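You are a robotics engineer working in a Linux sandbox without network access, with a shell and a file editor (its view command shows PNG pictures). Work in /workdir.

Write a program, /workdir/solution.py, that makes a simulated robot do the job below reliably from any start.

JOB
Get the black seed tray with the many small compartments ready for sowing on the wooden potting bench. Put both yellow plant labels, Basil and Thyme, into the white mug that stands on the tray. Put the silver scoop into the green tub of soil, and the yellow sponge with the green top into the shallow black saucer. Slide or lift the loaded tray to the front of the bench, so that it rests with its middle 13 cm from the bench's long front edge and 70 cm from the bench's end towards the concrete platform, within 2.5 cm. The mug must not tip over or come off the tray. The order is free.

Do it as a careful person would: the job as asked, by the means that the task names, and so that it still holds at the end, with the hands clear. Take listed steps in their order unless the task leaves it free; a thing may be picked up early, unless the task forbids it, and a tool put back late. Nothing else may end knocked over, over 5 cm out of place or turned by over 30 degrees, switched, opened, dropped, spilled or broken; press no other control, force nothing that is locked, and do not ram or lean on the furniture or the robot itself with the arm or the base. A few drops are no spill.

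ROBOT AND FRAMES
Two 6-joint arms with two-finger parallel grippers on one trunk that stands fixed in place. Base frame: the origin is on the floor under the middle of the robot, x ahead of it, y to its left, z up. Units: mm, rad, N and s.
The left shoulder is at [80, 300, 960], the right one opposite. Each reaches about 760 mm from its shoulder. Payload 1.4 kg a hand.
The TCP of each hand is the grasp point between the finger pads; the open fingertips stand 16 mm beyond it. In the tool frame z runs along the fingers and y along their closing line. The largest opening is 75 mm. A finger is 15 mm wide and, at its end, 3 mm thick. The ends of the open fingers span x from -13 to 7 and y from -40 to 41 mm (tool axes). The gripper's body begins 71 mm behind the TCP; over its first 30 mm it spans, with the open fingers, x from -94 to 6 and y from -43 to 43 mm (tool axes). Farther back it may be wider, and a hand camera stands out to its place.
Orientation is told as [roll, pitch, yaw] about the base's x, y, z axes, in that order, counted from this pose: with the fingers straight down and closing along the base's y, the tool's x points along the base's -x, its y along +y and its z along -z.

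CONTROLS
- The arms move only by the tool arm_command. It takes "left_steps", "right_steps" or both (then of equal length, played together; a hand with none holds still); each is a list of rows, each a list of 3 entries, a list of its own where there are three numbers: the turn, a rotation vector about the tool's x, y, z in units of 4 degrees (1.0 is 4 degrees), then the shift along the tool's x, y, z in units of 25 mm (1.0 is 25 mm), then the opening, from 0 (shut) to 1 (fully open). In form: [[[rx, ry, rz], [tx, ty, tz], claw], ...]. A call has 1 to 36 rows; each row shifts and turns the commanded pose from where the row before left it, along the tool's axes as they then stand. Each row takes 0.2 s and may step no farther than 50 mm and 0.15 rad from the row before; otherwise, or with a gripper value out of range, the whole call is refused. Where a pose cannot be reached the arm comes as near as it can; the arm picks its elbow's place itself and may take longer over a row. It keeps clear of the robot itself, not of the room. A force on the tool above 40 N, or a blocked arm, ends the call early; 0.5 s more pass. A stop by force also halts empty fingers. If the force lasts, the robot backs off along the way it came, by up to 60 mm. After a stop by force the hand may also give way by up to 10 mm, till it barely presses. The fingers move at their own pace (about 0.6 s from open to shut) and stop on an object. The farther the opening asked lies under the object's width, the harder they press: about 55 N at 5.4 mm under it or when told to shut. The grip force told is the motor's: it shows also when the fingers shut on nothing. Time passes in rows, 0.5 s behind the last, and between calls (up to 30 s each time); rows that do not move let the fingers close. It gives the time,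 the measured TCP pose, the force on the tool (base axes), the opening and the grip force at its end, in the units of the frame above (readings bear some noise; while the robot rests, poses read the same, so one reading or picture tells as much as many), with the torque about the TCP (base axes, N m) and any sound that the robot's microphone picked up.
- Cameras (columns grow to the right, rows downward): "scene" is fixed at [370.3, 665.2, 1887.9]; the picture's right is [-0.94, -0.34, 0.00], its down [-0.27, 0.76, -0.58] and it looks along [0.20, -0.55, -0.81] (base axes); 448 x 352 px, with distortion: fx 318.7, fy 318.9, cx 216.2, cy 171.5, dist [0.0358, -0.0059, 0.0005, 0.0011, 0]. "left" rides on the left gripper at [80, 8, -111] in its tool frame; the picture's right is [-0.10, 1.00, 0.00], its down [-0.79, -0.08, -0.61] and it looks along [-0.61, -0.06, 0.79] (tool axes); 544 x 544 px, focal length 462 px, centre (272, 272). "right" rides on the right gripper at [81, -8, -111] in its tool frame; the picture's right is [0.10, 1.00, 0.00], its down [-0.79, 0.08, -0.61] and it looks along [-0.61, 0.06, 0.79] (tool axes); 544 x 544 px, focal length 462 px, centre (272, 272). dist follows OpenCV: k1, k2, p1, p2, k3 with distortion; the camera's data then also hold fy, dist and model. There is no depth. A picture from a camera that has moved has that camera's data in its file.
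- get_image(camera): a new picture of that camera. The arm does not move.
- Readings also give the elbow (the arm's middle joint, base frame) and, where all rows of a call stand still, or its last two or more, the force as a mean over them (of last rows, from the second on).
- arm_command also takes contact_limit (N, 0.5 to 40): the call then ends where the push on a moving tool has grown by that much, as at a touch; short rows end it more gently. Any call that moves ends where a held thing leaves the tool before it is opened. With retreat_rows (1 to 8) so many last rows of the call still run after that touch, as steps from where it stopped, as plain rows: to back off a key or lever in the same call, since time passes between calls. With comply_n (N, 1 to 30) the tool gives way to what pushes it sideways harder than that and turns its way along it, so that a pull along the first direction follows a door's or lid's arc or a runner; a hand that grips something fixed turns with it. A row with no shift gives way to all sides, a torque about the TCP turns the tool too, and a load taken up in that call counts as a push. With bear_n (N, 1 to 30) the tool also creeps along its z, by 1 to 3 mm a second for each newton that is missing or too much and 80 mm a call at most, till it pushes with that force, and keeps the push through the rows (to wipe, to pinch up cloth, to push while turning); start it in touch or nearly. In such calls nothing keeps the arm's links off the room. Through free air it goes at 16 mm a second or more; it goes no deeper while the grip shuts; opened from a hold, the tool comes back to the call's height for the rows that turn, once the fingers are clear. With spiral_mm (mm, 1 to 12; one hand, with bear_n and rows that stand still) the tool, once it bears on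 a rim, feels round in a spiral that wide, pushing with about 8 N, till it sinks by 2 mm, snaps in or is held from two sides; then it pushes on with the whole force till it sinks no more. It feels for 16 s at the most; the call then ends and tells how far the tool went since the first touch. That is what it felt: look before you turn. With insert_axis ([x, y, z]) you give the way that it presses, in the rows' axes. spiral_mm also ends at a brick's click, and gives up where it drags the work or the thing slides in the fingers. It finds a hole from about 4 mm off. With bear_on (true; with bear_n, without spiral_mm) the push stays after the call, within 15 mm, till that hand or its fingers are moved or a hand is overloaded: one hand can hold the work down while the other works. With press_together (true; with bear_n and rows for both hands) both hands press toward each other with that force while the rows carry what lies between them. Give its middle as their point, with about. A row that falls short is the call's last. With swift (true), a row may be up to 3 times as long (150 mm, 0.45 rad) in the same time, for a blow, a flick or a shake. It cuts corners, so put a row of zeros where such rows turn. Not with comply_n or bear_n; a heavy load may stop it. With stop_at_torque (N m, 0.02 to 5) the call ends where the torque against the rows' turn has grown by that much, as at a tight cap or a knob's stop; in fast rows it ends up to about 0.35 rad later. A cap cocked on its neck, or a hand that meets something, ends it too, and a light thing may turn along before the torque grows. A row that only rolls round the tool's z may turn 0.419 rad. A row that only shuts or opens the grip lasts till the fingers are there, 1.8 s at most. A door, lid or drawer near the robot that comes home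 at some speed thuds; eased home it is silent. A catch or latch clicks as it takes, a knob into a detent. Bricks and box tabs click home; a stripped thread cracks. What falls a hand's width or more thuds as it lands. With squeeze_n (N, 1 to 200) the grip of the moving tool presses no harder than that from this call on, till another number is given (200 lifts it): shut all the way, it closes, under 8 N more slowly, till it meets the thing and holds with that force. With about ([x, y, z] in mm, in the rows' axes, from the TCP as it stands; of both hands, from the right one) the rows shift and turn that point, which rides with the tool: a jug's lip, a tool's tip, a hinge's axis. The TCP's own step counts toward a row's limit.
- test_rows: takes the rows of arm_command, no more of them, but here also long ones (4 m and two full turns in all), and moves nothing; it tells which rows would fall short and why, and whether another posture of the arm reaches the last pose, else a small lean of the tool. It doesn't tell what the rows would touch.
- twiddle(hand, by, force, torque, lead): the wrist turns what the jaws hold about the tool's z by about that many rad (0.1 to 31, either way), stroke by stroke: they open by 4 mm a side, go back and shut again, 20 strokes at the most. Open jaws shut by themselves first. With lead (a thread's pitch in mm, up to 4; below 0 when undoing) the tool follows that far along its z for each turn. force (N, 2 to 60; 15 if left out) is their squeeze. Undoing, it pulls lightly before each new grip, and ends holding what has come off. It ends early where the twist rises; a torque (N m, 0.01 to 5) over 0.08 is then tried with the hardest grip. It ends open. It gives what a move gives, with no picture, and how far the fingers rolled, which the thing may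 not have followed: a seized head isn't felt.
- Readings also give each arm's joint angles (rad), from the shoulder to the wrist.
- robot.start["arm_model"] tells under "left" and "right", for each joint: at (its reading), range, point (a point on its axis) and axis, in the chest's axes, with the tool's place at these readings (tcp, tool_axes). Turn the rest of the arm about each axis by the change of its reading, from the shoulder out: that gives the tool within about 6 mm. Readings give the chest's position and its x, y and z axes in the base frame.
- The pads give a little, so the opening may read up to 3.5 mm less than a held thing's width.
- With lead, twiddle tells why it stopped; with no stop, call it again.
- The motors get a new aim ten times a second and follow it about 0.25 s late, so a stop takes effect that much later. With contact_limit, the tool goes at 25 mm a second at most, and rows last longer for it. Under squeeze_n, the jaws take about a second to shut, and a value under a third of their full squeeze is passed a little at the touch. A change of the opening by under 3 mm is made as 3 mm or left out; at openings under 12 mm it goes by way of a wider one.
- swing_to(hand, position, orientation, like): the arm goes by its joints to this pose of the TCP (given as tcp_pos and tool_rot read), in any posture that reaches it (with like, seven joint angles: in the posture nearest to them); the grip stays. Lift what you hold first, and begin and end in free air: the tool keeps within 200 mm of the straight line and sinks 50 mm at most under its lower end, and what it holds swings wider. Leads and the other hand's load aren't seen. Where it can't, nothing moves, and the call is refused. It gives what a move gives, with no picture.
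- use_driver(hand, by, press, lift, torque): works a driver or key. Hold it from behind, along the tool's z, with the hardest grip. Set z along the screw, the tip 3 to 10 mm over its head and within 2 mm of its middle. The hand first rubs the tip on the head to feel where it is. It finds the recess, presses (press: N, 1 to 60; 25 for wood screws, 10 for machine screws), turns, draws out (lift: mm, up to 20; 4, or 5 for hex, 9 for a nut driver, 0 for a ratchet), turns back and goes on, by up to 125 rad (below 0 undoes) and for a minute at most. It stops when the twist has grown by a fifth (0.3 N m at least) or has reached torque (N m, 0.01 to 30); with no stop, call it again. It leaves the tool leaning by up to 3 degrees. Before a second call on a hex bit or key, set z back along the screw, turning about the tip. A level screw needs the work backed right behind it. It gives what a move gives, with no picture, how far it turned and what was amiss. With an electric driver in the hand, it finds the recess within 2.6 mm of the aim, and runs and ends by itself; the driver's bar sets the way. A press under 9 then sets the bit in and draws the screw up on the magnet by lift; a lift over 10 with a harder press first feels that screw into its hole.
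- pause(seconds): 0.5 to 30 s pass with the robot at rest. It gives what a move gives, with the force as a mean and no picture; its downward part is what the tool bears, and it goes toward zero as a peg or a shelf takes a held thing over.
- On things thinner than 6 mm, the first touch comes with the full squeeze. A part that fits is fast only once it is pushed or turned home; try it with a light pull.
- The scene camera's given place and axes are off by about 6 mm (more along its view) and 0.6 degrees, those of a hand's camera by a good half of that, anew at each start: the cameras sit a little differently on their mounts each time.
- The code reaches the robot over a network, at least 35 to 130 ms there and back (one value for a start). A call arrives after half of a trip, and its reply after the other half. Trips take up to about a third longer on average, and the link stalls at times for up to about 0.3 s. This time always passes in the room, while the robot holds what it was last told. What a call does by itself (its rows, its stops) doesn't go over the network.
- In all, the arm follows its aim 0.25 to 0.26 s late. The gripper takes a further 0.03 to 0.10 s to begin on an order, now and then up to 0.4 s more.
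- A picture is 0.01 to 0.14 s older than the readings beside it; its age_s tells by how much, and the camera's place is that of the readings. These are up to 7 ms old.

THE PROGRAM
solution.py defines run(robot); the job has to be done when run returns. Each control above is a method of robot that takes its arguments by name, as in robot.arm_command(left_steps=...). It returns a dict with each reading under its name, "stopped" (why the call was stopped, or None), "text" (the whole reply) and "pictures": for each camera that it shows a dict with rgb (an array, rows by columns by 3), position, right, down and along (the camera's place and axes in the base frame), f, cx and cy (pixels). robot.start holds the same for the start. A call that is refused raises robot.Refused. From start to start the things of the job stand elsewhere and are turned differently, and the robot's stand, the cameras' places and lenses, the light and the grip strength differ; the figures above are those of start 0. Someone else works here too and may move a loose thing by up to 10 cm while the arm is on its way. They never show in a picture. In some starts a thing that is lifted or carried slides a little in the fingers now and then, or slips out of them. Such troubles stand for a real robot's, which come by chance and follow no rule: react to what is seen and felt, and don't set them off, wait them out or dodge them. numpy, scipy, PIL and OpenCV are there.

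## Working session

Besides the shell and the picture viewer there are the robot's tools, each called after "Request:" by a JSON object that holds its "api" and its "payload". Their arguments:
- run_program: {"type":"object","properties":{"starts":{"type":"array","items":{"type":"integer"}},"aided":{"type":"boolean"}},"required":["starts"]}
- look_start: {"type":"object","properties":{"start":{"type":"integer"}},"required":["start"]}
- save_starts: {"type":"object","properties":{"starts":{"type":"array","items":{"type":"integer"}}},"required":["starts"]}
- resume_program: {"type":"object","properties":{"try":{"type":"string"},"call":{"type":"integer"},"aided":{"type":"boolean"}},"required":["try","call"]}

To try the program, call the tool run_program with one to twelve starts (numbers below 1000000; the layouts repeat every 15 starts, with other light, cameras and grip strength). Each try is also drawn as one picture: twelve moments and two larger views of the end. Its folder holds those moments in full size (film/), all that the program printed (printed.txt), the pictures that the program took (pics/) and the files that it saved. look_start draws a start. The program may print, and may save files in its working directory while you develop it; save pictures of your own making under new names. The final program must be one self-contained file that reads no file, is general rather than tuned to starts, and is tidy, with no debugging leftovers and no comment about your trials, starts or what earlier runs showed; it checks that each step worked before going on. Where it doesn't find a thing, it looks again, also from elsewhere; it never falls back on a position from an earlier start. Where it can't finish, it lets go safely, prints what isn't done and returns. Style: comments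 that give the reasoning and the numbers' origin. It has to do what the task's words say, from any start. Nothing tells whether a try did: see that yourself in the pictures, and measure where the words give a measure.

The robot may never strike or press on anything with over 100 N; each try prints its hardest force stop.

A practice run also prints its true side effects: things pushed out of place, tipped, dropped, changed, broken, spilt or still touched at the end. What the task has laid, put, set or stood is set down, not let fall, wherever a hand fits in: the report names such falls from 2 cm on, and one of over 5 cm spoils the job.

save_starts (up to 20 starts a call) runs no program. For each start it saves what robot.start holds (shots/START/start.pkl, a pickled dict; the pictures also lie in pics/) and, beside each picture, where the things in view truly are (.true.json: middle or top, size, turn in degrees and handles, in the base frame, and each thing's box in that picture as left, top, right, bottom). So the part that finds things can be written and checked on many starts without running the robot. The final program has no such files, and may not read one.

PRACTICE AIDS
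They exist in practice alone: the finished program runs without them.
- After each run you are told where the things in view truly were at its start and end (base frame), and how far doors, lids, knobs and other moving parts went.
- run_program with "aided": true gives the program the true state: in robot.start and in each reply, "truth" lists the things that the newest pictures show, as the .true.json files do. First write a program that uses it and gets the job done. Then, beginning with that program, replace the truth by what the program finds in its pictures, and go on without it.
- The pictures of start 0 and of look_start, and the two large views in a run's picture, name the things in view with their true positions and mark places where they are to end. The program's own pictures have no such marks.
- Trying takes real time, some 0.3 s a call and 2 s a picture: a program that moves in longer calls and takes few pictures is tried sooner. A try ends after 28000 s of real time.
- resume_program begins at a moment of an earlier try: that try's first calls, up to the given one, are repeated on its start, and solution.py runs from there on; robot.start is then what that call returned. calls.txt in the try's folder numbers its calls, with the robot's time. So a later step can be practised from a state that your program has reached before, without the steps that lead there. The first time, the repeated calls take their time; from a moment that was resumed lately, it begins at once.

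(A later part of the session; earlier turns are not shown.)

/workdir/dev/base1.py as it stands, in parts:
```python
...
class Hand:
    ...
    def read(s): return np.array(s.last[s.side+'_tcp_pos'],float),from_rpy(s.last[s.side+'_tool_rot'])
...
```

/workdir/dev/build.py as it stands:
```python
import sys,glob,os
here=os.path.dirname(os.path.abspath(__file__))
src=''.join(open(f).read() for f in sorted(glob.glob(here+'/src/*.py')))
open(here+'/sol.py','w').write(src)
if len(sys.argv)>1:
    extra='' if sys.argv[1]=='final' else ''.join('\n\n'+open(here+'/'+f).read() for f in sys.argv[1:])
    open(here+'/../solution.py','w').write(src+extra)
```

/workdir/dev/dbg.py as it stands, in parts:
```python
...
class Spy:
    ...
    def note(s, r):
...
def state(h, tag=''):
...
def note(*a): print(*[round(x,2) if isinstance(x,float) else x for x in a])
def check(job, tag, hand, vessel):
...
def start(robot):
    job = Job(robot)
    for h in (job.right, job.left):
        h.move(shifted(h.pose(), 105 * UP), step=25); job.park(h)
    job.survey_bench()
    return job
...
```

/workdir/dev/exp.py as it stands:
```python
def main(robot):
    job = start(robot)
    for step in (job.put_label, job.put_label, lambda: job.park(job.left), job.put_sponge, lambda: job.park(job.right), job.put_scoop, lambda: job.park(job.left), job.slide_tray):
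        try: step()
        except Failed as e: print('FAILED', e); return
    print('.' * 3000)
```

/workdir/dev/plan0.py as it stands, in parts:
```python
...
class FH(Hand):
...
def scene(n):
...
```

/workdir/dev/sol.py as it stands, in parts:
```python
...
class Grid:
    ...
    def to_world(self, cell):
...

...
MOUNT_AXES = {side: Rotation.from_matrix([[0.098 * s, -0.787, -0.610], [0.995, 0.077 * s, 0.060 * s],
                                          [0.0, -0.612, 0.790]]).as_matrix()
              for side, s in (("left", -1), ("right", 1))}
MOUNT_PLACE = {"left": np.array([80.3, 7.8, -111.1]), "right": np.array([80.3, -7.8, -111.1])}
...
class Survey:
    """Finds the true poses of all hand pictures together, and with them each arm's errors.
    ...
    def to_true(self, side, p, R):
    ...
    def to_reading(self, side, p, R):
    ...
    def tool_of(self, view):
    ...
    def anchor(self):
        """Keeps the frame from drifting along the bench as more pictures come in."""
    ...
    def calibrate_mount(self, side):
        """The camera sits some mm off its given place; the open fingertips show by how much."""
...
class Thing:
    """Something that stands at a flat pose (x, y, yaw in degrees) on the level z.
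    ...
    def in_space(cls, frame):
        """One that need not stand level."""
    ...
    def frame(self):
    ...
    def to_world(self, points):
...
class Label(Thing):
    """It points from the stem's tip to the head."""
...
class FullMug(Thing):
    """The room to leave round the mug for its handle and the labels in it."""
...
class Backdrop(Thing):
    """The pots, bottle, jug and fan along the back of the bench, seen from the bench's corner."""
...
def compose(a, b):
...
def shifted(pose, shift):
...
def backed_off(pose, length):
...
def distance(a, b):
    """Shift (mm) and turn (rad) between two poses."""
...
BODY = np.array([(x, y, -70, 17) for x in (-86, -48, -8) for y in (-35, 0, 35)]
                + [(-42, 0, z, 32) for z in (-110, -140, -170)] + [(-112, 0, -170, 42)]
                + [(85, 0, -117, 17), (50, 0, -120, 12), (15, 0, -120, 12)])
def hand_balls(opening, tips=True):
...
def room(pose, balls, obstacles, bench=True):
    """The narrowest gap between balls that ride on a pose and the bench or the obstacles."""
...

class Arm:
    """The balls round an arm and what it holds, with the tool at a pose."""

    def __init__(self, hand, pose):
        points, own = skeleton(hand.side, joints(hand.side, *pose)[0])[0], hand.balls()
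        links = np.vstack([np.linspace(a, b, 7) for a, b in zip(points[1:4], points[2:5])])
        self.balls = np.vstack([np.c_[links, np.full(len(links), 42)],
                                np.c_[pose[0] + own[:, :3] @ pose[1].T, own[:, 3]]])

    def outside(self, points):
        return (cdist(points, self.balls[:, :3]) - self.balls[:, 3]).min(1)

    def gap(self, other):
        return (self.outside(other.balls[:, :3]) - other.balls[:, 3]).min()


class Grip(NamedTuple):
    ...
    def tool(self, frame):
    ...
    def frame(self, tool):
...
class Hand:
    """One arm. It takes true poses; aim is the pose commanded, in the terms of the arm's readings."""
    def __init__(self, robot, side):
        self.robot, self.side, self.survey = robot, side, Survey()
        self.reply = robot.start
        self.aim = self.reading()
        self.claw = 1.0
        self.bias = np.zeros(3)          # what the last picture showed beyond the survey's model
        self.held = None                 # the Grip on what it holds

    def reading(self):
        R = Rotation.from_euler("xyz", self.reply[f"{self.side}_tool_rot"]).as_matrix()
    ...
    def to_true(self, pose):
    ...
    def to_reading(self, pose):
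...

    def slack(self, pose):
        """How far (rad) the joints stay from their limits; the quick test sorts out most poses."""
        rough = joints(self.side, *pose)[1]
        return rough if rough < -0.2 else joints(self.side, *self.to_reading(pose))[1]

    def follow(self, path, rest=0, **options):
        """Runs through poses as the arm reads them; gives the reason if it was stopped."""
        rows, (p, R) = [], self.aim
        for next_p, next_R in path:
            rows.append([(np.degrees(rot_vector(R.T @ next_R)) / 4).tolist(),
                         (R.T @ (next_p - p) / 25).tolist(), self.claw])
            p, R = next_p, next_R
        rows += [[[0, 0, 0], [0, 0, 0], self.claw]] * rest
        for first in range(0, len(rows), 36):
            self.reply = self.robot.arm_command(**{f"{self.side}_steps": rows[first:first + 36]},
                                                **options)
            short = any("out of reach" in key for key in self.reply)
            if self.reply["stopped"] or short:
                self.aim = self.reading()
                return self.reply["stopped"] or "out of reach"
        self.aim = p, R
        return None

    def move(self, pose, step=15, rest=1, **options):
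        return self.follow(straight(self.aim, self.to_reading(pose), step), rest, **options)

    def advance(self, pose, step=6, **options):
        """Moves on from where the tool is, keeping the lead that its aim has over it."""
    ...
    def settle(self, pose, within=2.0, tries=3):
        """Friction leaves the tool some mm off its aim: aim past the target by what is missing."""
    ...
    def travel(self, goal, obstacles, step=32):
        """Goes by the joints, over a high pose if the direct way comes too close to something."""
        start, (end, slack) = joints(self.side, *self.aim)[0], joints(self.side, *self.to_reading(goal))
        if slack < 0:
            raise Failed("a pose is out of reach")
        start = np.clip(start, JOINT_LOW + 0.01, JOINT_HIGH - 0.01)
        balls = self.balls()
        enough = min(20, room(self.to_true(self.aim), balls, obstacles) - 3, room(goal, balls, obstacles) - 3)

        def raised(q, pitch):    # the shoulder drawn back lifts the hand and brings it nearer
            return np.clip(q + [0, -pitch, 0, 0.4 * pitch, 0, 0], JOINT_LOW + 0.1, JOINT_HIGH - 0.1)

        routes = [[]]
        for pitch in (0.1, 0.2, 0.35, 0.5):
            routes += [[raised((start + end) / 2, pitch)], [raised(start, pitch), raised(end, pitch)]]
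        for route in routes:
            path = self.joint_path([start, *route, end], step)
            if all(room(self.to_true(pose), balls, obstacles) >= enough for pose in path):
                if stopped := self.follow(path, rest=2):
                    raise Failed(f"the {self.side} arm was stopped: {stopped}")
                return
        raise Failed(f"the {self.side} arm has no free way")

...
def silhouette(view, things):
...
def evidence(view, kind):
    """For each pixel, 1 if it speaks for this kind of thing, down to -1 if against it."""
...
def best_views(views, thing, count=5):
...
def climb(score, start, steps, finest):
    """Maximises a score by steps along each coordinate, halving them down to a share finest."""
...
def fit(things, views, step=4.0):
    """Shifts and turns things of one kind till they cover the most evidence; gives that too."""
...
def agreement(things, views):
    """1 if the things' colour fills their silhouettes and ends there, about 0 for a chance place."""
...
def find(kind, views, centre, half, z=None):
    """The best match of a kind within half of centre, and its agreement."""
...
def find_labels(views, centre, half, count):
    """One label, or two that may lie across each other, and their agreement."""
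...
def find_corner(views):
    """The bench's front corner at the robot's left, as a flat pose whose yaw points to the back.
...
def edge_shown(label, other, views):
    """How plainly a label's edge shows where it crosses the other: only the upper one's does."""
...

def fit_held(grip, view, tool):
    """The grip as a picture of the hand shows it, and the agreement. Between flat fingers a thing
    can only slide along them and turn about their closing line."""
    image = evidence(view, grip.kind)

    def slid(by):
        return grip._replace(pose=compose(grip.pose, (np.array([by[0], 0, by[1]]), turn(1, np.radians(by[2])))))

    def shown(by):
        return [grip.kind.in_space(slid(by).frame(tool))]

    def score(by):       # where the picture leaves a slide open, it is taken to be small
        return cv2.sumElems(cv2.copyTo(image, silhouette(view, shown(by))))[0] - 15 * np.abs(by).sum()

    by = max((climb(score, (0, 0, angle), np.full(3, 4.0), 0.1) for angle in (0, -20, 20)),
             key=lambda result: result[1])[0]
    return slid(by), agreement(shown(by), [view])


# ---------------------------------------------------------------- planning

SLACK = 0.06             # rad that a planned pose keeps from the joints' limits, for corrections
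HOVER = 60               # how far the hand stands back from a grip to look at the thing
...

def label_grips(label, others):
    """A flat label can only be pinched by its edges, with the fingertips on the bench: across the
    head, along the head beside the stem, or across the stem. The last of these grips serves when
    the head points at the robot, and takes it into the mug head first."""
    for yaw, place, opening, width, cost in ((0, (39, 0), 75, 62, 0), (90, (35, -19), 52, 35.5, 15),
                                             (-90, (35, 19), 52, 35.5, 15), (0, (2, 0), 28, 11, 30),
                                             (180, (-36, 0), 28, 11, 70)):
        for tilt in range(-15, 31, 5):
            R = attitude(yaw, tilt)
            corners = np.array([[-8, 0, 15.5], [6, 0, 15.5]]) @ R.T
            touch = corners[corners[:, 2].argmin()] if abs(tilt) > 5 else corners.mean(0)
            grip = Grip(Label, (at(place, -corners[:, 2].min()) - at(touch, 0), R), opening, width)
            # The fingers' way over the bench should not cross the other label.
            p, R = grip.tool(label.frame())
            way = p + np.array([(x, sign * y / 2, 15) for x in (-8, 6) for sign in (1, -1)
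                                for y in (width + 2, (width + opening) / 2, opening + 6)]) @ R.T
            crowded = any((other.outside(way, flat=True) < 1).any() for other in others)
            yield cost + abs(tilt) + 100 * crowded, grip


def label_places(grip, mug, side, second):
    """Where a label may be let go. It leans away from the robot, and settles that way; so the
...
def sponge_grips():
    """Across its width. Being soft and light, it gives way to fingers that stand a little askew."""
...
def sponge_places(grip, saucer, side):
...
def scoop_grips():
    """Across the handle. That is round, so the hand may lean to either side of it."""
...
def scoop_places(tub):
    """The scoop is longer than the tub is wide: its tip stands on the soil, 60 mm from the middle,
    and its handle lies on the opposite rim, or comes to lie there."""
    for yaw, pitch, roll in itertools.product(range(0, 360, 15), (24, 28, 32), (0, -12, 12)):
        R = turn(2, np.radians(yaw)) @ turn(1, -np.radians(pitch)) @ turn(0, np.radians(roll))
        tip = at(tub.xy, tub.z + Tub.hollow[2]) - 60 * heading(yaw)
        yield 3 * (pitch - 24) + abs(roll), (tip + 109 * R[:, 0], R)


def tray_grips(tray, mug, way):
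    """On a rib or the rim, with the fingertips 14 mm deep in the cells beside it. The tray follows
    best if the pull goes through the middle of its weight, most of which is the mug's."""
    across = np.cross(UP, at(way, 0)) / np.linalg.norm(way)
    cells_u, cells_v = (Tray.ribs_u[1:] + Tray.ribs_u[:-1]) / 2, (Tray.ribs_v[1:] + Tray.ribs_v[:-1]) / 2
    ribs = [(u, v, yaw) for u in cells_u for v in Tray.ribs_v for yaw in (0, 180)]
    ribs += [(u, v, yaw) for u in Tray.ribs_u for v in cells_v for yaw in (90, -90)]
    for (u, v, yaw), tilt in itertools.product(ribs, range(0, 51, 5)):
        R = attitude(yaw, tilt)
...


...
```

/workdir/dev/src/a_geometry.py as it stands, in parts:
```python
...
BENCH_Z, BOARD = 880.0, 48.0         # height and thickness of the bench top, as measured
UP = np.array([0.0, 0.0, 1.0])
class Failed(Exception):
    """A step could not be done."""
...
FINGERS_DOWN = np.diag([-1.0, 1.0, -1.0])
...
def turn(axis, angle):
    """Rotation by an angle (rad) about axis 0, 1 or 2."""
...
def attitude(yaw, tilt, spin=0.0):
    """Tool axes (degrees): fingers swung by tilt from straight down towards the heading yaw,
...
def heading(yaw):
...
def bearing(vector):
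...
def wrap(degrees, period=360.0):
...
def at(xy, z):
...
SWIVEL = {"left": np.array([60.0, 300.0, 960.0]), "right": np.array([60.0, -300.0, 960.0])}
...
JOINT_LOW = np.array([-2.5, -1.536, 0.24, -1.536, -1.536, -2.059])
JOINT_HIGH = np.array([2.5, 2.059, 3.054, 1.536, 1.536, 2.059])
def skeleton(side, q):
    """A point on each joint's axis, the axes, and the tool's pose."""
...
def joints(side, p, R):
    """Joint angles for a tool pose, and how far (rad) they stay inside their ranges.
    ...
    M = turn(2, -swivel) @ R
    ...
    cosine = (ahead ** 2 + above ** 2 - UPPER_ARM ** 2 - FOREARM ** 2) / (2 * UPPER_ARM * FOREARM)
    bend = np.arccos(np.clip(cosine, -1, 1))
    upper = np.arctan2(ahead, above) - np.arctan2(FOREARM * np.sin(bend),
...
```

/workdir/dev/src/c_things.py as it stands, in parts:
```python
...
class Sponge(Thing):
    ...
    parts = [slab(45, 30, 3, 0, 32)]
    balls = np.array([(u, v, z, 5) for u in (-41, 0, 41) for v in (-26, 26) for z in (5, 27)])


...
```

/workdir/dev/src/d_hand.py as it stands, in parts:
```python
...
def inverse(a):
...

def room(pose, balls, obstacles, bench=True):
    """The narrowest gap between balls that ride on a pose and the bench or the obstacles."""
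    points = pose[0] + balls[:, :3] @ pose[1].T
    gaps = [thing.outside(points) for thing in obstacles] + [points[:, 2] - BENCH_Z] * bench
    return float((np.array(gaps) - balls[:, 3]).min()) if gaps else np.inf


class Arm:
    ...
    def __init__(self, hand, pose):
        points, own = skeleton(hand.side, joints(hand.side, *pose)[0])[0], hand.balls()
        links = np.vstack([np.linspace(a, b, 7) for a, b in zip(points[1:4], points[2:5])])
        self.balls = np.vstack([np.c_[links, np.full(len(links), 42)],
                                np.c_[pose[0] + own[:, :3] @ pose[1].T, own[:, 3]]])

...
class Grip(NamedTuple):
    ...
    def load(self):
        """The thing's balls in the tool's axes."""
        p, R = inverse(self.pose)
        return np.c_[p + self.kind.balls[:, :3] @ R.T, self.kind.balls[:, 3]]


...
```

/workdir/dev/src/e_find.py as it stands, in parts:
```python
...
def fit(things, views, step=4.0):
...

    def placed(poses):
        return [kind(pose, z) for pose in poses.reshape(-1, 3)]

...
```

```bash
cd /workdir/dev; python3 - <<'E'
p='/workdir/dev/src/a_geometry.py'; s=open(p).read()
s=s.replace("bend = np.arccos(np.clip(cosine, -1, 1))","bend = np.arccos(np.clip(cosine, -1, 0.985))")
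s=s.rstrip('\n')+'''


def within_reach(side, pose):
    """The pose itself, or the nearest one that the arm can take."""
    q = joints(side, *pose)[0]
    return skeleton(side, np.clip(q, JOINT_LOW + 0.01, JOINT_HIGH - 0.01))[2]
'''
open(p,'w').write(s)
p='/workdir/dev/src/d_hand.py'; s=open(p).read()
s=s.replace('''        for next_p, next_R in path:
''','''        for pose in path:
            next_p, next_R = within_reach(self.side, pose)
''').replace('''            short = any("out of reach" in key for key in self.reply)
            if self.reply["stopped"] or short:
                self.aim = self.reading()
                return self.reply["stopped"] or "out of reach"
        self.aim = p, R
        return None
''','''            if self.reply["stopped"] or any("out of reach" in key for key in self.reply):
                self.aim, self.aim_known = self.reading(), False
                raise Failed(f"the {self.side} arm was stopped: {self.reply['stopped'] or 'out of reach'}")
        self.aim = p, R

    def renew_aim(self):
        """After a stop the commanded pose is only roughly known; a swing sets it anew."""
        p, R = self.aim
        angles = Rotation.from_matrix(R @ FINGERS_DOWN).as_euler("xyz")
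        self.reply = self.robot.swing_to(hand=self.side, position=p.tolist(), orientation=angles.tolist(),
                                         like=list(self.reply[f"{self.side}_joint angles"]))
        self.aim_known = True
''').replace('''"""Runs through poses as the arm reads them; gives the reason if it was stopped."""''','''"""Runs through poses as the arm reads them."""''')
s=s.replace('''        self.aim = self.reading()
        self.claw = 1.0''','''        self.aim, self.aim_known = self.reading(), True
        self.claw = 1.0''')
s=s.replace("        return self.follow(","        self.follow(").replace('''                if stopped := self.follow(path, rest=2):
                    raise Failed(f"the {self.side} arm was stopped: {stopped}")
''','''                self.follow(path, rest=2)
''')
s=s.replace('''        self.held = None                 # the Grip on what it holds
''','''        self.held = None                 # the Grip on what it holds
        self.taken_at = None             # its pose when it took that
''')
s=s.replace('''    def slack(self, pose):
        """How far (rad) the joints stay from their limits; the quick test sorts out most poses."""
        rough = joints(self.side, *pose)[1]
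        return rough if rough < -0.2 else joints(self.side, *self.to_reading(pose))[1]
''','''    def strain(self, *poses):
        """The surcharge for poses that leave the joints little play for corrections."""
        if any(joints(self.side, *pose)[1] < -0.2 for pose in poses):     # a quick test for most
            return np.inf
        return tight(min(joints(self.side, *self.to_reading(pose))[1] for pose in poses), 0.05, 0.18)
''')
s=s.replace('''class Arm:''','''def tight(margin, least, ample):
    """A surcharge of up to 20 on a plan whose margin is not ample; infinite under the least."""
    return np.inf if margin < least else 20 * max(0.0, (ample - margin) / (ample - least))


def cheapest(options, *surcharges):
    """Of (cost, option) pairs, the lowest cost with surcharges, and its option (None if there is none)."""
    best = np.inf, None
    for cost, option in sorted(options, key=lambda item: item[0]):
        for surcharge in surcharges:
            if cost < best[0]:
                cost += surcharge(option)
        if cost < best[0]:
            best = cost, option
    return best


class Arm:''')
open(p,'w').write(s)
p='/workdir/dev/src/f_job.py'; s=open(p).read()
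a=s.index("SLACK = 0.06"); b=s.index("def label_grips")
s=s[:a]+"# The functions of this part give (cost, option) pairs; a cost of 1 is about a degree off the best.\n\n"+s[b:]
s=s.replace("itertools.product(range(0, 360, 15), (24, 28, 32), (0, -12, 12))","itertools.product(range(0, 360, 15), (24, 28, 32), (0, -12, 12, -24, 24))")
open(p,'w').write(s)
E
git mv 2>/dev/null; mv src/f_job.py src/f_plan.py
cat > src/g_job.py <<'E'


# ---------------------------------------------------------------- the job

# Poses of the left hand (x, y, z, yaw, tilt, spin) whose pictures overlap and together cover the
# bench as far as the arm reaches; the right hand takes their mirror images. The spun ones look
# down more steeply, and the middle ones see the same grain as the other hand.
SWEEP = [(380, 510, 1075, 32, 22, 0), (430, 350, 1075, 8, 22, 0), (420, 180, 1075, -16, 22, 0),
         (400, 30, 1075, -25, 26, 0), (420, -80, 1070, -42, 44, 20), (430, -50, 1080, -43, 40, 100),
         (490, 130, 1090, -22, 35, 100), (510, 330, 1090, 4, 35, 100), (470, 500, 1090, 26, 35, 90),
         (500, 400, 1090, 13, 35, -100), (500, 210, 1090, -12, 35, -100)]
PARKED = (330, 400, 1060, 20, 18, 0)
HOVER = 60                       # how far a hand stands back from its grip to look at the thing
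TRAY_GOAL = (130, -700, 0)       # from the bench's corner, as the job gives it


def own_pose(hand, x, y, z, yaw, tilt, spin):
    sign = 1 if hand.side == "left" else -1
    return hand.to_true((np.array([x, sign * y, z], float), attitude(sign * yaw, tilt, sign * spin)))


class Job:
    def __init__(self, robot):
        self.hands = self.right, self.left = Hand(robot, "right"), Hand(robot, "left")
        self.things, self.corner = {}, None
        self.under = []          # the second label, while things[Label] is the upper one
        self.in_mug = 0

    def other(self, hand):
        return self.left if hand is self.right else self.right

    def obstacles(self, *but):
        found = [FullMug(thing.pose) if kind is Mug else thing
                 for kind, thing in self.things.items() if kind not in (Label, *but)]
        return found + ([] if self.corner is None else [Backdrop(self.corner)])

    def go(self, hand, pose, obstacles=None, step=32):
        other = self.other(hand)
        hand.travel(pose, (obstacles or self.obstacles()) + [Arm(other, other.pose())], step)

    def park(self, hand):
        if distance(hand.pose(), own_pose(hand, *PARKED))[0] > 30:
            self.go(hand, own_pose(hand, *PARKED))
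        if not hand.aim_known:
            hand.renew_aim()

    # ------------------------------------------------------------ looking

    def survey_bench(self):
        survey = Survey()
        for hand in self.hands:
            hand.survey, hand.bias = survey, np.zeros(3)
        for hand in self.hands:
            for place in SWEEP + [PARKED]:
                hand.travel(own_pose(hand, *place), [])
                if place is not PARKED:
                    hand.look()
            survey.calibrate_mount(hand.side)
        survey.anchor()
        views = list(survey.views)
        self.corner, sharpness = find_corner(views)
        note("corner", self.corner, sharpness)
        survey.front = self.corner[0] + 25
        self.corner_seen = sharpness > 0.015
        centre = Thing(self.corner).to_world([190, -620, 0])
        for kind in (Tray, Mug, Sponge, Saucer, Tub, Scoop, Brush):
            self.locate(kind, views, centre, (160, 580))
        self.locate(Label, views, centre, (190, 580))

    def locate(self, kind, views, centre, half):
        """Finds a thing afresh, or forgets it; tells which."""
        self.things.pop(kind, None)
        if kind is not Label:
            thing, quality = find(kind, views, centre, half)
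            note(kind.name, thing and thing.pose, quality)
            if quality > kind.enough:
                self.things[kind] = thing
            return kind in self.things
        for count in range(2 - self.in_mug, 0, -1):
            labels, quality = find_labels(views, centre, half, count)
            note("labels", [label.pose for label in labels], quality)
            if quality > Label.enough:
                some = best_views(views, labels[0], 3)
                if count == 2 and edge_shown(*labels, some) < edge_shown(*labels[::-1], some):
                    labels.reverse()
                self.things[Label], *self.under = labels
                return True
        return False

    def viewpoint(self, hand, point, arms, turned=None):
        """A pose, clear of the other arm, whose camera has a point in the free part of its picture,
        from near and steep above, and with the hand spun about as asked."""
        sight = MOUNT_AXES[hand.side] @ [0, -0.29, 0.957]            # the ray to row 130
        azimuth, options = bearing(point - SWIVEL[hand.side]), []
        for yaw, tilt, spin, away in itertools.product(range(-60, 61, 20), range(0, 85, 7),
                                                       range(-100, 101, 25), (380, 450, 520)):
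            R = attitude(azimuth + yaw, tilt, spin)
            p = point - R @ (away * sight + MOUNT_PLACE[hand.side])
            cost = np.degrees(np.arccos(-(R @ sight)[2])) + away / 10
            if p[0] > 280:
                options.append((cost + (0 if turned is None else 0.15 * abs(spin - turned)), (p, R)))
        balls, obstacles = hand.balls(), self.obstacles()
        return cheapest(options, hand.strain, lambda pose: tight(room(pose, balls, obstacles), 30, 31),
                        lambda pose: tight(min(Arm(hand, pose).gap(arm) for arm in arms), 40, 80))[1]

    def look(self, hand):
        other = self.other(hand)
        return hand.look(Arm(other, other.pose()).balls)

    def search(self, hand, kind):
        """Looks for a thing from three sides, as far round its last place as it may have been moved."""
        old, other, views = self.things[kind], self.other(hand), []
        for shift, turned in (((-50, 0, 0), 0), ((20, 60, 0), -100), ((20, -60, 0), 100)):
            pose = self.viewpoint(hand, at(old.xy, old.z) + shift, [Arm(other, other.pose())], turned)
            if pose is not None:
                self.go(hand, pose)
                views.append(self.look(hand))
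        for each in (Tray, Mug) if kind in (Tray, Mug) else (kind,):
            if not self.locate(each, views, self.things[each].xy, 140):
                raise Failed(f"the {each.name} is not where it was")

    def seen_again(self, hand, kind, within):
        """A thing as a new picture shows it, if that is still where it was."""
        old, view = self.things[kind], self.look(hand)
        group = fit([old] + (self.under if kind is Label else []), [view], 2.0)[0]
        quality = agreement(group, [view])
        note("confirm", kind.name, group[0].pose - old.pose, quality, view.located)
        return group[0] if quality > kind.enough and np.linalg.norm(group[0].xy - old.xy) < within else None

    # ------------------------------------------------------------ taking and putting

    def taking(self, hand, grip):
        """The surcharge on a grip for the reach and the room that it needs."""
        pose, kind = grip.tool(self.things[grip.kind].frame()), grip.kind
        if (cost := hand.strain(pose, backed_off(pose, HOVER))) < np.inf:
            cost += tight(room(pose, hand_balls(grip.opening), self.obstacles(kind), bench=False), 2, 12)
            cost += tight(room(pose, BODY, self.obstacles()), 4, 12)
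        return cost

    def placing(self, hand, grip, vessel, frames):
        """The cost of the best of the given places in a vessel, and the tool's poses in and above it."""
        balls, load = hand_balls(grip.opening), grip.load()
        obstacles = self.obstacles(grip.kind, type(vessel)) + [vessel]

        def poses(frame):
            inside = grip.tool(frame)
            lowest = (inside[0][2] + load[:, :3] @ inside[1][2] - load[:, 3]).min()
            return inside, shifted(inside, (vessel.z + vessel.hollow[3] + 20 - lowest) * UP)

        return cheapest([(cost, poses(frame)) for cost, frame in frames], lambda way: hand.strain(*way),
                        lambda way: tight(room(way[0], balls, obstacles), 2, 8),
                        lambda way: tight(room(shifted(way[0], 10 * UP), load, [vessel]), 2, 8))

    def take(self, plan):
        """Shuts a hand on a thing; plan() gives the hand and the grip for where it now lies."""
        for _ in range(4):
            hand, grip = plan()
            kind = grip.kind
            note("plan", hand.side, kind.name, grip.pose[0], np.degrees(Rotation.from_matrix(grip.pose[1] @ FINGERS_DOWN).as_euler("yxz")))
            self.go(hand, backed_off(grip.tool(self.things[kind].frame()), HOVER))
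            if thing := self.seen_again(hand, kind, 12):
                self.things[kind] = thing
                pose = grip.tool(thing.frame())
                over = shifted(pose, kind.clear * UP)
                hand.grip(grip.opening, rest=1)
                hand.move(over)
                hand.settle(over)
                hand.advance(shifted(pose, -kind.press * UP), step=4)
                if not kind.press:
                    hand.settle(pose, 3.0, 2)
                state(hand, "down")
                if self.seen_again(hand, kind, 8):
                    hand.grip(0, rest=8, squeeze_n=kind.squeeze)
                    state(hand, "shut")
                    if abs(hand.opening - grip.width) < kind.give:
                        return hand, grip
                    hand.grip(grip.opening)
                hand.move(over, step=6)
                hand.move(backed_off(pose, HOVER))
            hand.grip(75, rest=2)
            self.park(self.other(hand))
            self.search(hand, kind)
        raise Failed(f"the {kind.name} could not be gripped")

    def check_hold(self, hand, by_sight=True):
        """Makes sure that the hand still holds its thing, and sees whether that has slid."""
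        grip = hand.held
        hand.follow([], rest=1)
        if abs(hand.opening - grip.width) > grip.kind.give:
            hand.held = None
            raise Failed(f"the {grip.kind.name} slipped out")
        if by_sight and grip.kind is not Scoop:      # its blade fills the picture and has no outline there
            view = hand.look()
            hand.held = fit_held(grip, view, hand.survey.tool_of(view))

    def put(self, hand, kind, vessel, grips, places):
        """Takes a thing and lets it go in a vessel, which the other hand's camera watches."""
        eye = self.other(hand)

        def placing(grip):
            return self.placing(hand, grip, self.things[vessel], places(grip))

        def plan():
            grip = cheapest(grips(), lambda grip: self.taking(hand, grip), lambda grip: placing(grip)[0])[1]
            if grip is None:
                raise Failed(f"no grip takes the {kind.name} into the {vessel.name}")
            pose = grip.tool(self.things[kind].frame())
            arms = [Arm(hand, pose) for pose in (hand.pose(), pose, backed_off(pose, HOVER), *placing(grip)[1])]
            middle = self.things[vessel].to_world([0, 0, vessel.hollow[3]])
            if (post := self.viewpoint(eye, middle, arms)) is None:
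                raise Failed(f"the {vessel.name} cannot be watched")
            self.go(eye, post)
            return hand, grip

        hand.held = grip = self.take(plan)[1]
        hand.taken_at = grip.tool(self.things.pop(kind).frame())
        hand.move(shifted(hand.taken_at, 45 * UP), step=6)
        self.check_hold(hand)
        for moved in range(3):
            if (poses := placing(hand.held)[1]) is None or moved == 2:
                raise Failed(f"the {kind.name} cannot be brought to the {vessel.name}")
            self.go(hand, poses[1], self.obstacles(vessel) + [self.things[vessel]], step=22)
            self.check_hold(hand)
            if self.seen_again(eye, vessel, 10):
                break
            self.go(hand, shifted(hand.taken_at, 45 * UP), self.obstacles(vessel) + [self.things[vessel]], step=22)
            self.search(eye, vessel)
        inside, above = placing(hand.held)[1] or poses
        hand.advance(above, step=10)
        hand.settle(above)
        state(hand, "above")
        check(self, "above", hand, vessel)
        hand.advance(shifted(inside, 15 * UP), step=8)
        hand.settle(shifted(inside, 15 * UP))
        hand.advance(shifted(inside, -kind.seat * UP), step=4)
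        self.check_hold(hand, by_sight=False)
        state(hand, "inside")
        self.look(eye)
        check(self, "inside", hand, vessel)
        hand.held = None
        hand.grip(grip.opening)
        hand.advance(shifted(backed_off(hand.pose(), 50), 25 * UP), step=10)
        hand.grip(75, rest=0)
        self.look(eye)
        check(self, "released", hand, vessel)

    # ------------------------------------------------------------ the steps

    def put_label(self):
        self.put(self.right, Label, Mug, lambda: label_grips(self.things[Label], self.under),
                 lambda grip: label_places(grip, self.things[Mug], "right", self.in_mug))
        self.in_mug += 1
        if self.under:
            self.things[Label] = self.under.pop()

    def nudge_sponge(self, hand):
        """Pushes one end of a sponge that lies crosswise; 55 mm turn it by about 40 degrees."""
        sponge, options = self.things[Sponge], []
        azimuth = bearing(at(sponge.xy, 0) - SWIVEL[hand.side])
        for end, tilt, share in itertools.product((0, 180), (40, 45, 50), (0, 0.5, 1)):
            along = wrap(sponge.yaw + end - azimuth)
            normal = azimuth + along - np.sign(along) * 90
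            R = attitude(normal + share * wrap(azimuth - normal), tilt)
            tip = at(sponge.xy, BENCH_Z + 15) + 30 * heading(azimuth + along) - 45 * heading(normal)
            start = tip - 15 * R[:, 2], R
            options.append((abs(along) + abs(tilt - 45) + 10 * share, (start, shifted(start, 70 * heading(normal)))))
        way = cheapest(options, lambda way: hand.strain(*way), lambda way: tight(
            min(room(pose, hand_balls(0), self.obstacles(Sponge)) for pose in way), 3, 4))[1]
        if way is None:
            raise Failed("the sponge is out of reach")
        self.go(hand, shifted(backed_off(way[0], 30), 30 * UP))
        if self.seen_again(hand, Sponge, 8):
            hand.grip(0, squeeze_n=10)
            hand.move(way[0], step=8)
            hand.settle(way[0], 3.0)
            hand.advance(way[1], step=5)
            state(hand, "nudged")
            hand.move(shifted(way[0], 45 * UP), step=10)
            hand.grip(75)
        self.search(hand, Sponge)

    def put_sponge(self):
        hand = self.right
        for _ in range(3):
            if cheapest(sponge_grips(), lambda grip: self.taking(hand, grip))[1]:
                break
            self.nudge_sponge(hand)
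        self.put(hand, Sponge, Saucer, sponge_grips,
                 lambda grip: sponge_places(grip, self.things[Saucer], hand.side))

    def put_scoop(self):
        self.put(self.left, Scoop, Tub, scoop_grips, lambda grip: scoop_places(self.things[Tub]))

    def tray_way(self):
        return at(Thing(self.corner).to_world(TRAY_GOAL)[:2] - self.things[Tray].xy, 0)

    def plan_slide(self):
        tray, way = self.things[Tray], self.tray_way()

        def arriving(option):
            hand, grip = option
            end = shifted(grip.tool(tray.frame()), way)
            return (hand.strain(end, backed_off(end, HOVER))
                    + tight(room(end, hand_balls(grip.opening), self.obstacles(Tray, Mug)), 5, 15))

        options = [(cost, (hand, grip)) for cost, grip in tray_grips(tray, self.things[Mug], way)
                   for hand in self.hands]
        option = cheapest(options, lambda option: self.taking(*option), arriving)[1]
        if option is None:
            raise Failed("the tray is out of reach")
        return option

    def slide_tray(self):
        hand, grip = self.take(self.plan_slide)
        way = self.tray_way()
        end = shifted(grip.tool(self.things[Tray].frame()), way)
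        hand.advance(shifted(end, -3 * UP), step=7)
        hand.settle(end, 3.0, 2)
        state(hand, "slid")
        for kind in (Tray, Mug):
            self.things[kind] = kind(self.things[kind].pose + way)
        hand.grip(grip.opening)
        hand.move(shifted(end, 25 * UP), step=6)
        hand.move(backed_off(end, HOVER))
        hand.grip(75, rest=2)
        self.search(hand, Tray)
        note("tray way", self.tray_way())
        self.park(hand)
E
python3 - <<'E'
p='/workdir/dev/src/f_plan.py'; s=open(p).read()
s=s.replace("np.cross(UP, at(way, 0))","np.cross(UP, way)")
open(p,'w').write(s)
p='/workdir/dev/src/e_find.py'; s=open(p).read()
a=s.index("def fit_held")
s=s[:a]+'''def fit_held(grip, view, tool):
    """The grip as a picture of the hand shows it. Between flat fingers a thing can only slide along
    them and turn about their closing line; a slide is believed if it explains the picture far better."""
    image = evidence(view, grip.kind)

    def slid(by):
        return grip._replace(pose=compose(grip.pose, (np.array([by[0], 0, by[1]]), turn(1, np.radians(by[2])))))

    def shown(by):
        return [grip.kind.in_space(slid(by).frame(tool))]

    def score(by):       # where the picture leaves a slide open, it is taken to be small
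        return cv2.sumElems(cv2.copyTo(image, silhouette(view, shown(by))))[0] - 40 * np.abs(by).sum()

    by = max((climb(score, (0, 0, angle), np.full(3, 4.0), 0.1) for angle in (0, -20, 20)),
             key=lambda result: result[1])[0]
    before, after = (agreement(shown(each), [view]) for each in (np.zeros(3), by))
    note("hold", view.opening, by, before, after)
    return slid(by) if after > max(grip.kind.enough, before + 0.12) else grip
'''
open(p,'w').write(s)
E
cat > plan1.py <<'E'
from plan0 import *
import sol
sol.note=lambda *a:None
def job_of(n):
    S,th=scene(n); j=Job.__new__(Job); j.left=FH('left',S); j.right=FH('right',S); j.hands=j.right,j.left
    j.things={k:k(v.pose) for k,v in th.items() if not isinstance(k,str)}; L=[Label(l.pose) for l in th['labels']]; j.things[Label]=L[0]; j.under=L[1:]; j.corner=th['corner']; j.in_mug=0
    for h in j.hands: h.held=None; h.reply={h.side+'_opening':75}
    return j
def tilt_of(R): return np.degrees(np.arccos(-R[2,2]))
def desc(g): return '%s%s'%(g.pose[0].round(),np.degrees(Rotation.from_matrix(g.pose[1]@FINGERS_DOWN).as_euler("yxz")).round())
def plan(j,hand,vessel,grips,places):
    t=time.time(); pl=lambda g:j.placing(hand,g,j.things[vessel],places(g))
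    c,g=cheapest(grips,lambda g:j.taking(hand,g),lambda g:pl(g)[0])
    if g is None: return 'NONE take=%s %.0fs'%(cheapest(grips,lambda g:j.taking(hand,g))[0],time.time()-t)
    i=pl(g)[1][0]; f=g.frame(i); pose=g.tool(j.things[g.kind].frame())
    arms=[Arm(hand,p) for p in (own_pose(hand,*PARKED),pose,backed_off(pose,60),*pl(g)[1])]; m=j.things[vessel].to_world([0,0,vessel.hollow[3]])
    post=j.viewpoint(j.other(hand),m,arms)
    return 'c%.0f %s -> t%.0f z%.0f y%.0f p%.0f r%.0f eye %s %.0fs'%(c,desc(g),tilt_of(i[1]),i[0][2],bearing(f[1][:,0]),np.degrees(np.arcsin(f[1][2,0])),np.degrees(np.arcsin(f[1][2,1])),post and (post[0]+post[1]@[80,0,-111]-m).round(),time.time()-t)
if __name__=='__main__':
  for n in map(int,sys.argv[2:]):
    j=job_of(n); out=[]
    if 'L' in sys.argv[1]:
      for k in range(2):
        out.append(plan(j,j.right,Mug,list(label_grips(j.things[Label],j.under)),lambda g:label_places(g,j.things[Mug],'right',k)))
        if j.under: j.things[Label]=j.under.pop()
    if 'S' in sys.argv[1]: out.append(plan(j,j.right,Saucer,list(sponge_grips()),lambda g:sponge_places(g,j.things[Saucer],'right')))
    if 'C' in sys.argv[1]: out.append(plan(j,j.left,Tub,list(scoop_grips()),lambda g:scoop_places(j.things[Tub])))
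    if 'T' in sys.argv[1]:
        for k in (Sponge,Scoop): del j.things[k]
        t=time.time()
        try: h,g=j.plan_slide(); out.append('%s %s way %s %.0fs'%(h.side,desc(g),j.tray_way()[:2].round(),time.time()-t))
        except Failed as e: out.append(str(e))
    print(n,' | '.join(out))
E
python3 build.py; python3 plan1.py LST $(seq 15 29) > o1.txt & python3 plan1.py C $(seq 15 29) > o2.txt; wait; cat o1.txt o2.txt | tr -s ' ' | tr -d '.'
```

```text
15 c54 [38 0 17][-25 0 -0] -> t100 z1030 y77 p75 r0 eye [-131 217 283] 1s | c25 [38 0 16][ 0 0 -0] -> t75 z1029 y32 p75 r0 eye [-131 217 283] 0s | c15 [ 0 0 21][-45 0 -0] -> t45 z905 y-10 p0 r0 eye [-130 432 258] 0s | left [ 21 105 49][-40 0 -0] way [ -23 -150] 0s
16 c62 [36 0 16][-30 0 -0] -> t100 z1027 y78 p70 r0 eye [-143 208 283] 0s | c88 [35 19 17][-20 0 -90] -> t76 z1057 y33 p75 r-0 eye [-205 262 303] 1s | c54 [-24 -0 21][-50 0 -0] -> t50 z905 y-20 p0 r0 eye None 1s | left [-33 105 49][-45 0 -0] way [ 1 -175] 0s
17 c66 [38 0 17][-25 0 -0] -> t100 z1030 y76 p75 r0 eye [-259 -28 276] 1s | c82 [35 17 17][-15 0 -90] -> t76 z1057 y31 p75 r0 eye [-202 264 303] 1s | c18 [ 0 0 21][-50 0 -0] -> t50 z905 y-5 p0 r0 eye [-116 403 307] 0s | left [ -20 -105 49][-45 0 180] way [ -65 -163] 0s
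18 c62 [38 0 17][-25 0 -0] -> t100 z1030 y80 p75 r0 eye [-138 212 283] 1s | c24 [42 0 16][-10 0 -0] -> t85 z1034 y35 p75 r0 eye [-138 212 283] 0s | NONE take=inf 0s | left [-32 105 50][-35 0 -0] way [ -4 -188] 0s
19 c28 [41 0 17][-15 0 -0] -> t85 z1031 y33 p70 r0 eye [-134 215 283] 0s | c61 [38 0 17][-25 0 -0] -> t100 z1030 y63 p75 r0 eye [-134 215 283] 1s | NONE take=inf 0s | left [ 21 105 49][-40 0 -0] way [ -18 -155] 0s
20 c45 [39 0 17][-20 0 -0] -> t95 z1031 y64 p75 r0 eye [-136 213 283] 0s | c35 [42 0 16][-10 0 -0] -> t85 z1034 y34 p75 r0 eye [-136 213 283] 1s | c34 [ 0 0 26][-35 -10 -0] -> t36 z910 y-13 p-0 r-0 eye [-110 405 307] 0s | left [-32 105 49][-40 0 -0] way [ -12 -183] 0s
21 c56 [39 0 17][-20 0 -0] -> t95 z1031 y69 p75 r0 eye [-122 254 255] 0s | c9 [38 0 16][ 0 0 -0] -> t75 z1029 y24 p75 r0 eye [-122 254 255] 0s | c15 [ 0 0 21][-45 0 -0] -> t45 z905 y-16 p0 r0 eye [-158 461 180] 0s | right [-33 105 49][-45 0 -0] way [ -5 -160] 0s
22 c86 [35 21 16][ -5 0 -90] -> t70 z1046 y26 p70 r-0 eye [-101 232 283] 1s | c28 [41 0 17][-15 0 -0] -> t85 z1031 y26 p70 r0 eye [-101 232 283] 0s | c44 [ 0 0 26][-50 -10 -0] -> t51 z910 y-26 p-0 r0 eye [-113 447 240] 0s | left [-53 85 48][-50 0 -90] way [ -1 -169] 0s
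23 c85 [36 0 16][-30 0 -0] -> t105 z1028 y57 p75 r0 eye [-177 219 255] 1s | c88 [35 17 17][-15 0 -90] -> t80 z1057 y27 p80 r0 eye [-208 259 303] 1s | c12 [ 0 0 21][-40 0 -0] -> t40 z905 y-4 p-0 r0 eye [-118 402 307] 0s | right [ -85 -105 49][-40 0 -0] way [ -65 -161] 0s
24 c84 [35 19 17][-20 0 -90] -> t67 z1044 y32 p65 r0 eye [-202 264 303] 1s | c45 [38 0 17][-25 0 -0] -> t100 z1030 y62 p75 r0 eye [-141 210 283] 1s | c55 [-24 -0 21][-50 0 -0] -> t50 z905 y-6 p0 r0 eye None 1s | left [-33 105 49][-45 0 -0] way [ -6 -181] 0s
25 c41 [39 0 17][-20 0 -0] -> t95 z1031 y64 p75 r0 eye [-153 201 283] 1s | c42 [39 0 17][-20 0 -0] -> t95 z1031 y64 p75 r0 eye [-153 201 283] 1s | c12 [ 0 0 21][-40 0 -0] -> t40 z905 y-0 p-0 r0 eye [-131 411 290] 0s | left [ 21 105 49][-40 0 -0] way [ -70 -159] 0s
26 c75 [36 0 16][-30 0 -0] -> t100 z1027 y79 p70 r0 eye [-136 214 283] 0s | c82 [35 16 16][-10 0 -90] -> t75 z1057 y34 p75 r0 eye [-136 214 283] 1s | c19 [ 0 0 21][-50 0 -0] -> t50 z905 y-5 p0 r0 eye [-156 451 206] 0s | left [ 21 105 49][-40 0 -0] way [ -17 -168] 0s
27 c63 [38 0 17][-25 0 -0] -> t100 z1030 y76 p75 r0 eye [-141 210 283] 1s | c82 [ 35 -17 17][-15 0 90] -> t76 z1057 y31 p75 r-0 eye [-141 210 283] 1s | c15 [-0 0 21][-45 0 180] -> t45 z905 y175 p-0 r0 eye [-136 430 258] 0s | left [ 21 105 49][-40 0 -0] way [ -65 -162] 0s
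28 c53 [38 0 17][-25 0 -0] -> t95 z1029 y68 p70 r0 eye [-146 207 283] 1s | c28 [41 0 17][-15 0 -0] -> t85 z1031 y38 p70 r0 eye [-146 207 283] 0s | c15 [ 0 0 21][-45 0 -0] -> t45 z905 y-1 p0 r0 eye [-125 400 307] 0s | left [-31 105 51][-30 0 -0] way [ -1 -167] 0s
29 c43 [41 0 17][-15 0 -0] -> t85 z1031 y30 p70 r0 eye [-115 226 283] 1s | c22 [39 0 16][ 5 0 -0] -> t70 z1031 y30 p75 r0 eye [-115 226 283] 0s | c15 [-0 0 21][-45 0 180] -> t45 z905 y170 p-0 r0 eye None 1s | left [-32 105 49][-40 0 -0] way [ -4 -163] 0s
15 c52 [75 2 29][-11 -39 -7] -> t59 z994 y105 p24 r-11 eye [-128 -393 177] 5s
16 c52 [75 2 29][-11 -39 -7] -> t59 z994 y120 p24 r-11 eye [-138 -389 177] 4s
17 c50 [74 1 29][-30 -30 -5] -> t66 z994 y90 p24 r-11 eye [-130 -392 177] 5s
18 c41 [74 2 29][-31 -39 -7] -> t65 z994 y90 p24 r0 eye [-117 -373 222] 4s
19 c38 [74 2 29][-21 -39 -7] -> t57 z995 y105 p24 r-0 eye [-101 -334 148] 5s
20 c49 [74 1 29][-30 -30 -5] -> t66 z994 y105 p24 r-11 eye [-109 -332 148] 5s
21 c52 [75 2 29][-11 -39 -7] -> t59 z994 y120 p24 r-11 eye [-138 -389 177] 5s
22 c41 [74 2 29][-31 -39 -7] -> t65 z994 y75 p24 r0 eye [-112 -311 187] 7s
23 c41 [74 2 29][-31 -39 -7] -> t65 z994 y105 p24 r0 eye [-104 -334 148] 6s
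24 c64 [75 1 29][-10 -30 -5] -> t61 z992 y105 p24 r-22 eye [-326 -138 138] 3s
25 c41 [74 2 29][-31 -39 -7] -> t65 z994 y105 p24 r0 eye [-109 -399 177] 5s
26 c46 [74 2 29][-31 -39 -7] -> t65 z994 y90 p24 r0 eye [-412 -207 240] 4s
27 c41 [74 2 29][-31 -39 -7] -> t65 z994 y105 p24 r0 eye [-110 -398 177] 5s
28 c51 [74 -1 29][-30 30 5] -> t66 z994 y-75 p24 r11 eye [-137 -457 206] 5s
29 c38 [74 2 29][-21 -39 -7] -> t57 z995 y105 p24 r-0 eye [-104 -314 187] 6s
```

```bash
cd /workdir/dev; python3 - <<'E'
p='/workdir/dev/src/g_job.py'; s=open(p).read()
a=s.index("    def put(self"); b=s.index("    # ------------------------------------------------------------ the steps")
s=s[:a]+'''    def put(self, hand, eye, kind, vessel, grips, places):
        """Takes a thing and lets it go in a vessel, on which the camera of the hand eye keeps watch."""
        def placing(grip):
            return self.placing(hand, grip, self.things[vessel], places(grip))

        def plan():
            grip = cheapest(grips(), lambda grip: self.taking(hand, grip), lambda grip: placing(grip)[0])[1]
            if grip is None:
                raise Failed(f"no grip takes the {kind.name} into the {vessel.name}")
            if eye is not hand:
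                pose = grip.tool(self.things[kind].frame())
                arms = [Arm(hand, pose) for pose in (hand.pose(), pose, backed_off(pose, HOVER), *placing(grip)[1])]
                post = self.viewpoint(eye, self.things[vessel].to_world([0, 0, vessel.hollow[3]]), arms)
                if post is None:
                    raise Failed(f"the {vessel.name} cannot be watched")
                self.go(eye, post)
            return hand, grip

        hand.held = grip = self.take(plan)[1]
        hand.taken_at = grip.tool(self.things.pop(kind).frame())
        hand.move(shifted(hand.taken_at, 45 * UP), step=6)
        self.check_hold(hand)
        poses = placing(hand.held)[1] or placing(grip)[1]
        self.go(hand, poses[1], vessel, step=22)
        self.check_hold(hand)
        if not self.seen_again(eye, vessel, 10):
            raise Failed(f"the {vessel.name} is not where it was")
        inside, above = placing(hand.held)[1] or poses
        hand.settle(above)
        state(hand, "above")
        check(self, "above", hand, vessel)
        hand.advance(shifted(inside, 15 * UP), step=8)
        hand.settle(shifted(inside, 15 * UP))
        hand.advance(shifted(inside, -kind.seat * UP), step=4)
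        self.check_hold(hand, by_sight=False)
        state(hand, "inside")
        self.look(eye)
        check(self, "inside", hand, vessel)
        hand.held = None
        hand.grip(grip.opening)
        hand.advance(shifted(backed_off(hand.pose(), 50), 25 * UP), step=10)
        hand.grip(75, rest=0)
        self.look(eye)
        check(self, "released", hand, vessel)

'''+s[b:]
s=s.replace('''    def go(self, hand, pose, obstacles=None, step=32):
        other = self.other(hand)
        hand.travel(pose, (obstacles or self.obstacles()) + [Arm(other, other.pose())], step)
''','''    def go(self, hand, pose, near=None, step=32):
        """Travels clear of everything; near is a kind that is given only the room it really takes."""
        other = self.other(hand)
        obstacles = self.obstacles(near) + ([self.things[near]] if near else [])
        hand.travel(pose, obstacles + [Arm(other, other.pose())], step)
''')
s=s.replace('''        other = self.other(hand)
        return hand.look(Arm(other, other.pose()).balls)
''','''        other, hidden = self.other(hand), np.zeros((0, 4))
        if hand.held:
            hidden = placed(hand.held.load(), hand.pose())
        return hand.look(np.vstack([hidden, Arm(other, other.pose()).balls]))
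''')
s=s.replace("self.put(self.right, Label","self.put(self.right, self.left, Label").replace("self.put(hand, Sponge","self.put(hand, hand, Sponge").replace("self.put(self.left, Scoop","self.put(self.left, self.right, Scoop")
open(p,'w').write(s)
p='/workdir/dev/src/d_hand.py'; s=open(p).read()
s=s.replace('''def room(pose''','''def placed(balls, pose):
    return np.c_[pose[0] + balls[:, :3] @ pose[1].T, balls[:, 3]]


def room(pose''').replace("points = pose[0] + balls[:, :3] @ pose[1].T\n    gaps","points = placed(balls, pose)[:, :3]\n    gaps")
s=s.replace('''        points, own = skeleton(hand.side, joints(hand.side, *pose)[0])[0], hand.balls()
''','''        points = skeleton(hand.side, joints(hand.side, *pose)[0])[0]
''').replace('''np.vstack([np.c_[links, np.full(len(links), 42)],
                                np.c_[pose[0] + own[:, :3] @ pose[1].T, own[:, 3]]])''','''np.vstack([np.c_[links, np.full(len(links), 42)], placed(hand.balls(), pose)])''')
s=s.replace('''        p, R = inverse(self.pose)
        return np.c_[p + self.kind.balls[:, :3] @ R.T, self.kind.balls[:, 3]]
''','''        return placed(self.kind.balls, inverse(self.pose))
''')
open(p,'w').write(s)
p='/workdir/dev/src/e_find.py'; s=open(p).read()
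s=s.replace("def placed(poses)","def posed(poses)").replace("placed(poses)","posed(poses)")
open(p,'w').write(s)
p='/workdir/dev/src/c_things.py'; s=open(p).read()
s=s.replace("balls = np.array([(u, v, z, 5) for u in (-41, 0, 41) for v in (-26, 26) for z in (5, 27)])","balls = np.array([(u, v, z, 8) for u in (-39, -13, 13, 39) for v in (-24, -12, 0, 12, 24) for z in (8, 16, 25)])")
open(p,'w').write(s)
p='/workdir/dev/dbg.py'; s=open(p).read()
s=s.replace("h.move(shifted(h.pose(), 105 * UP), step=25); job.park(h)","h.move(shifted(h.pose(), 105 * UP), step=25); job.park(h)")
open(p,'w').write(s)
E
python3 build.py dbg.py exp.py
```

```text
(no output)
```

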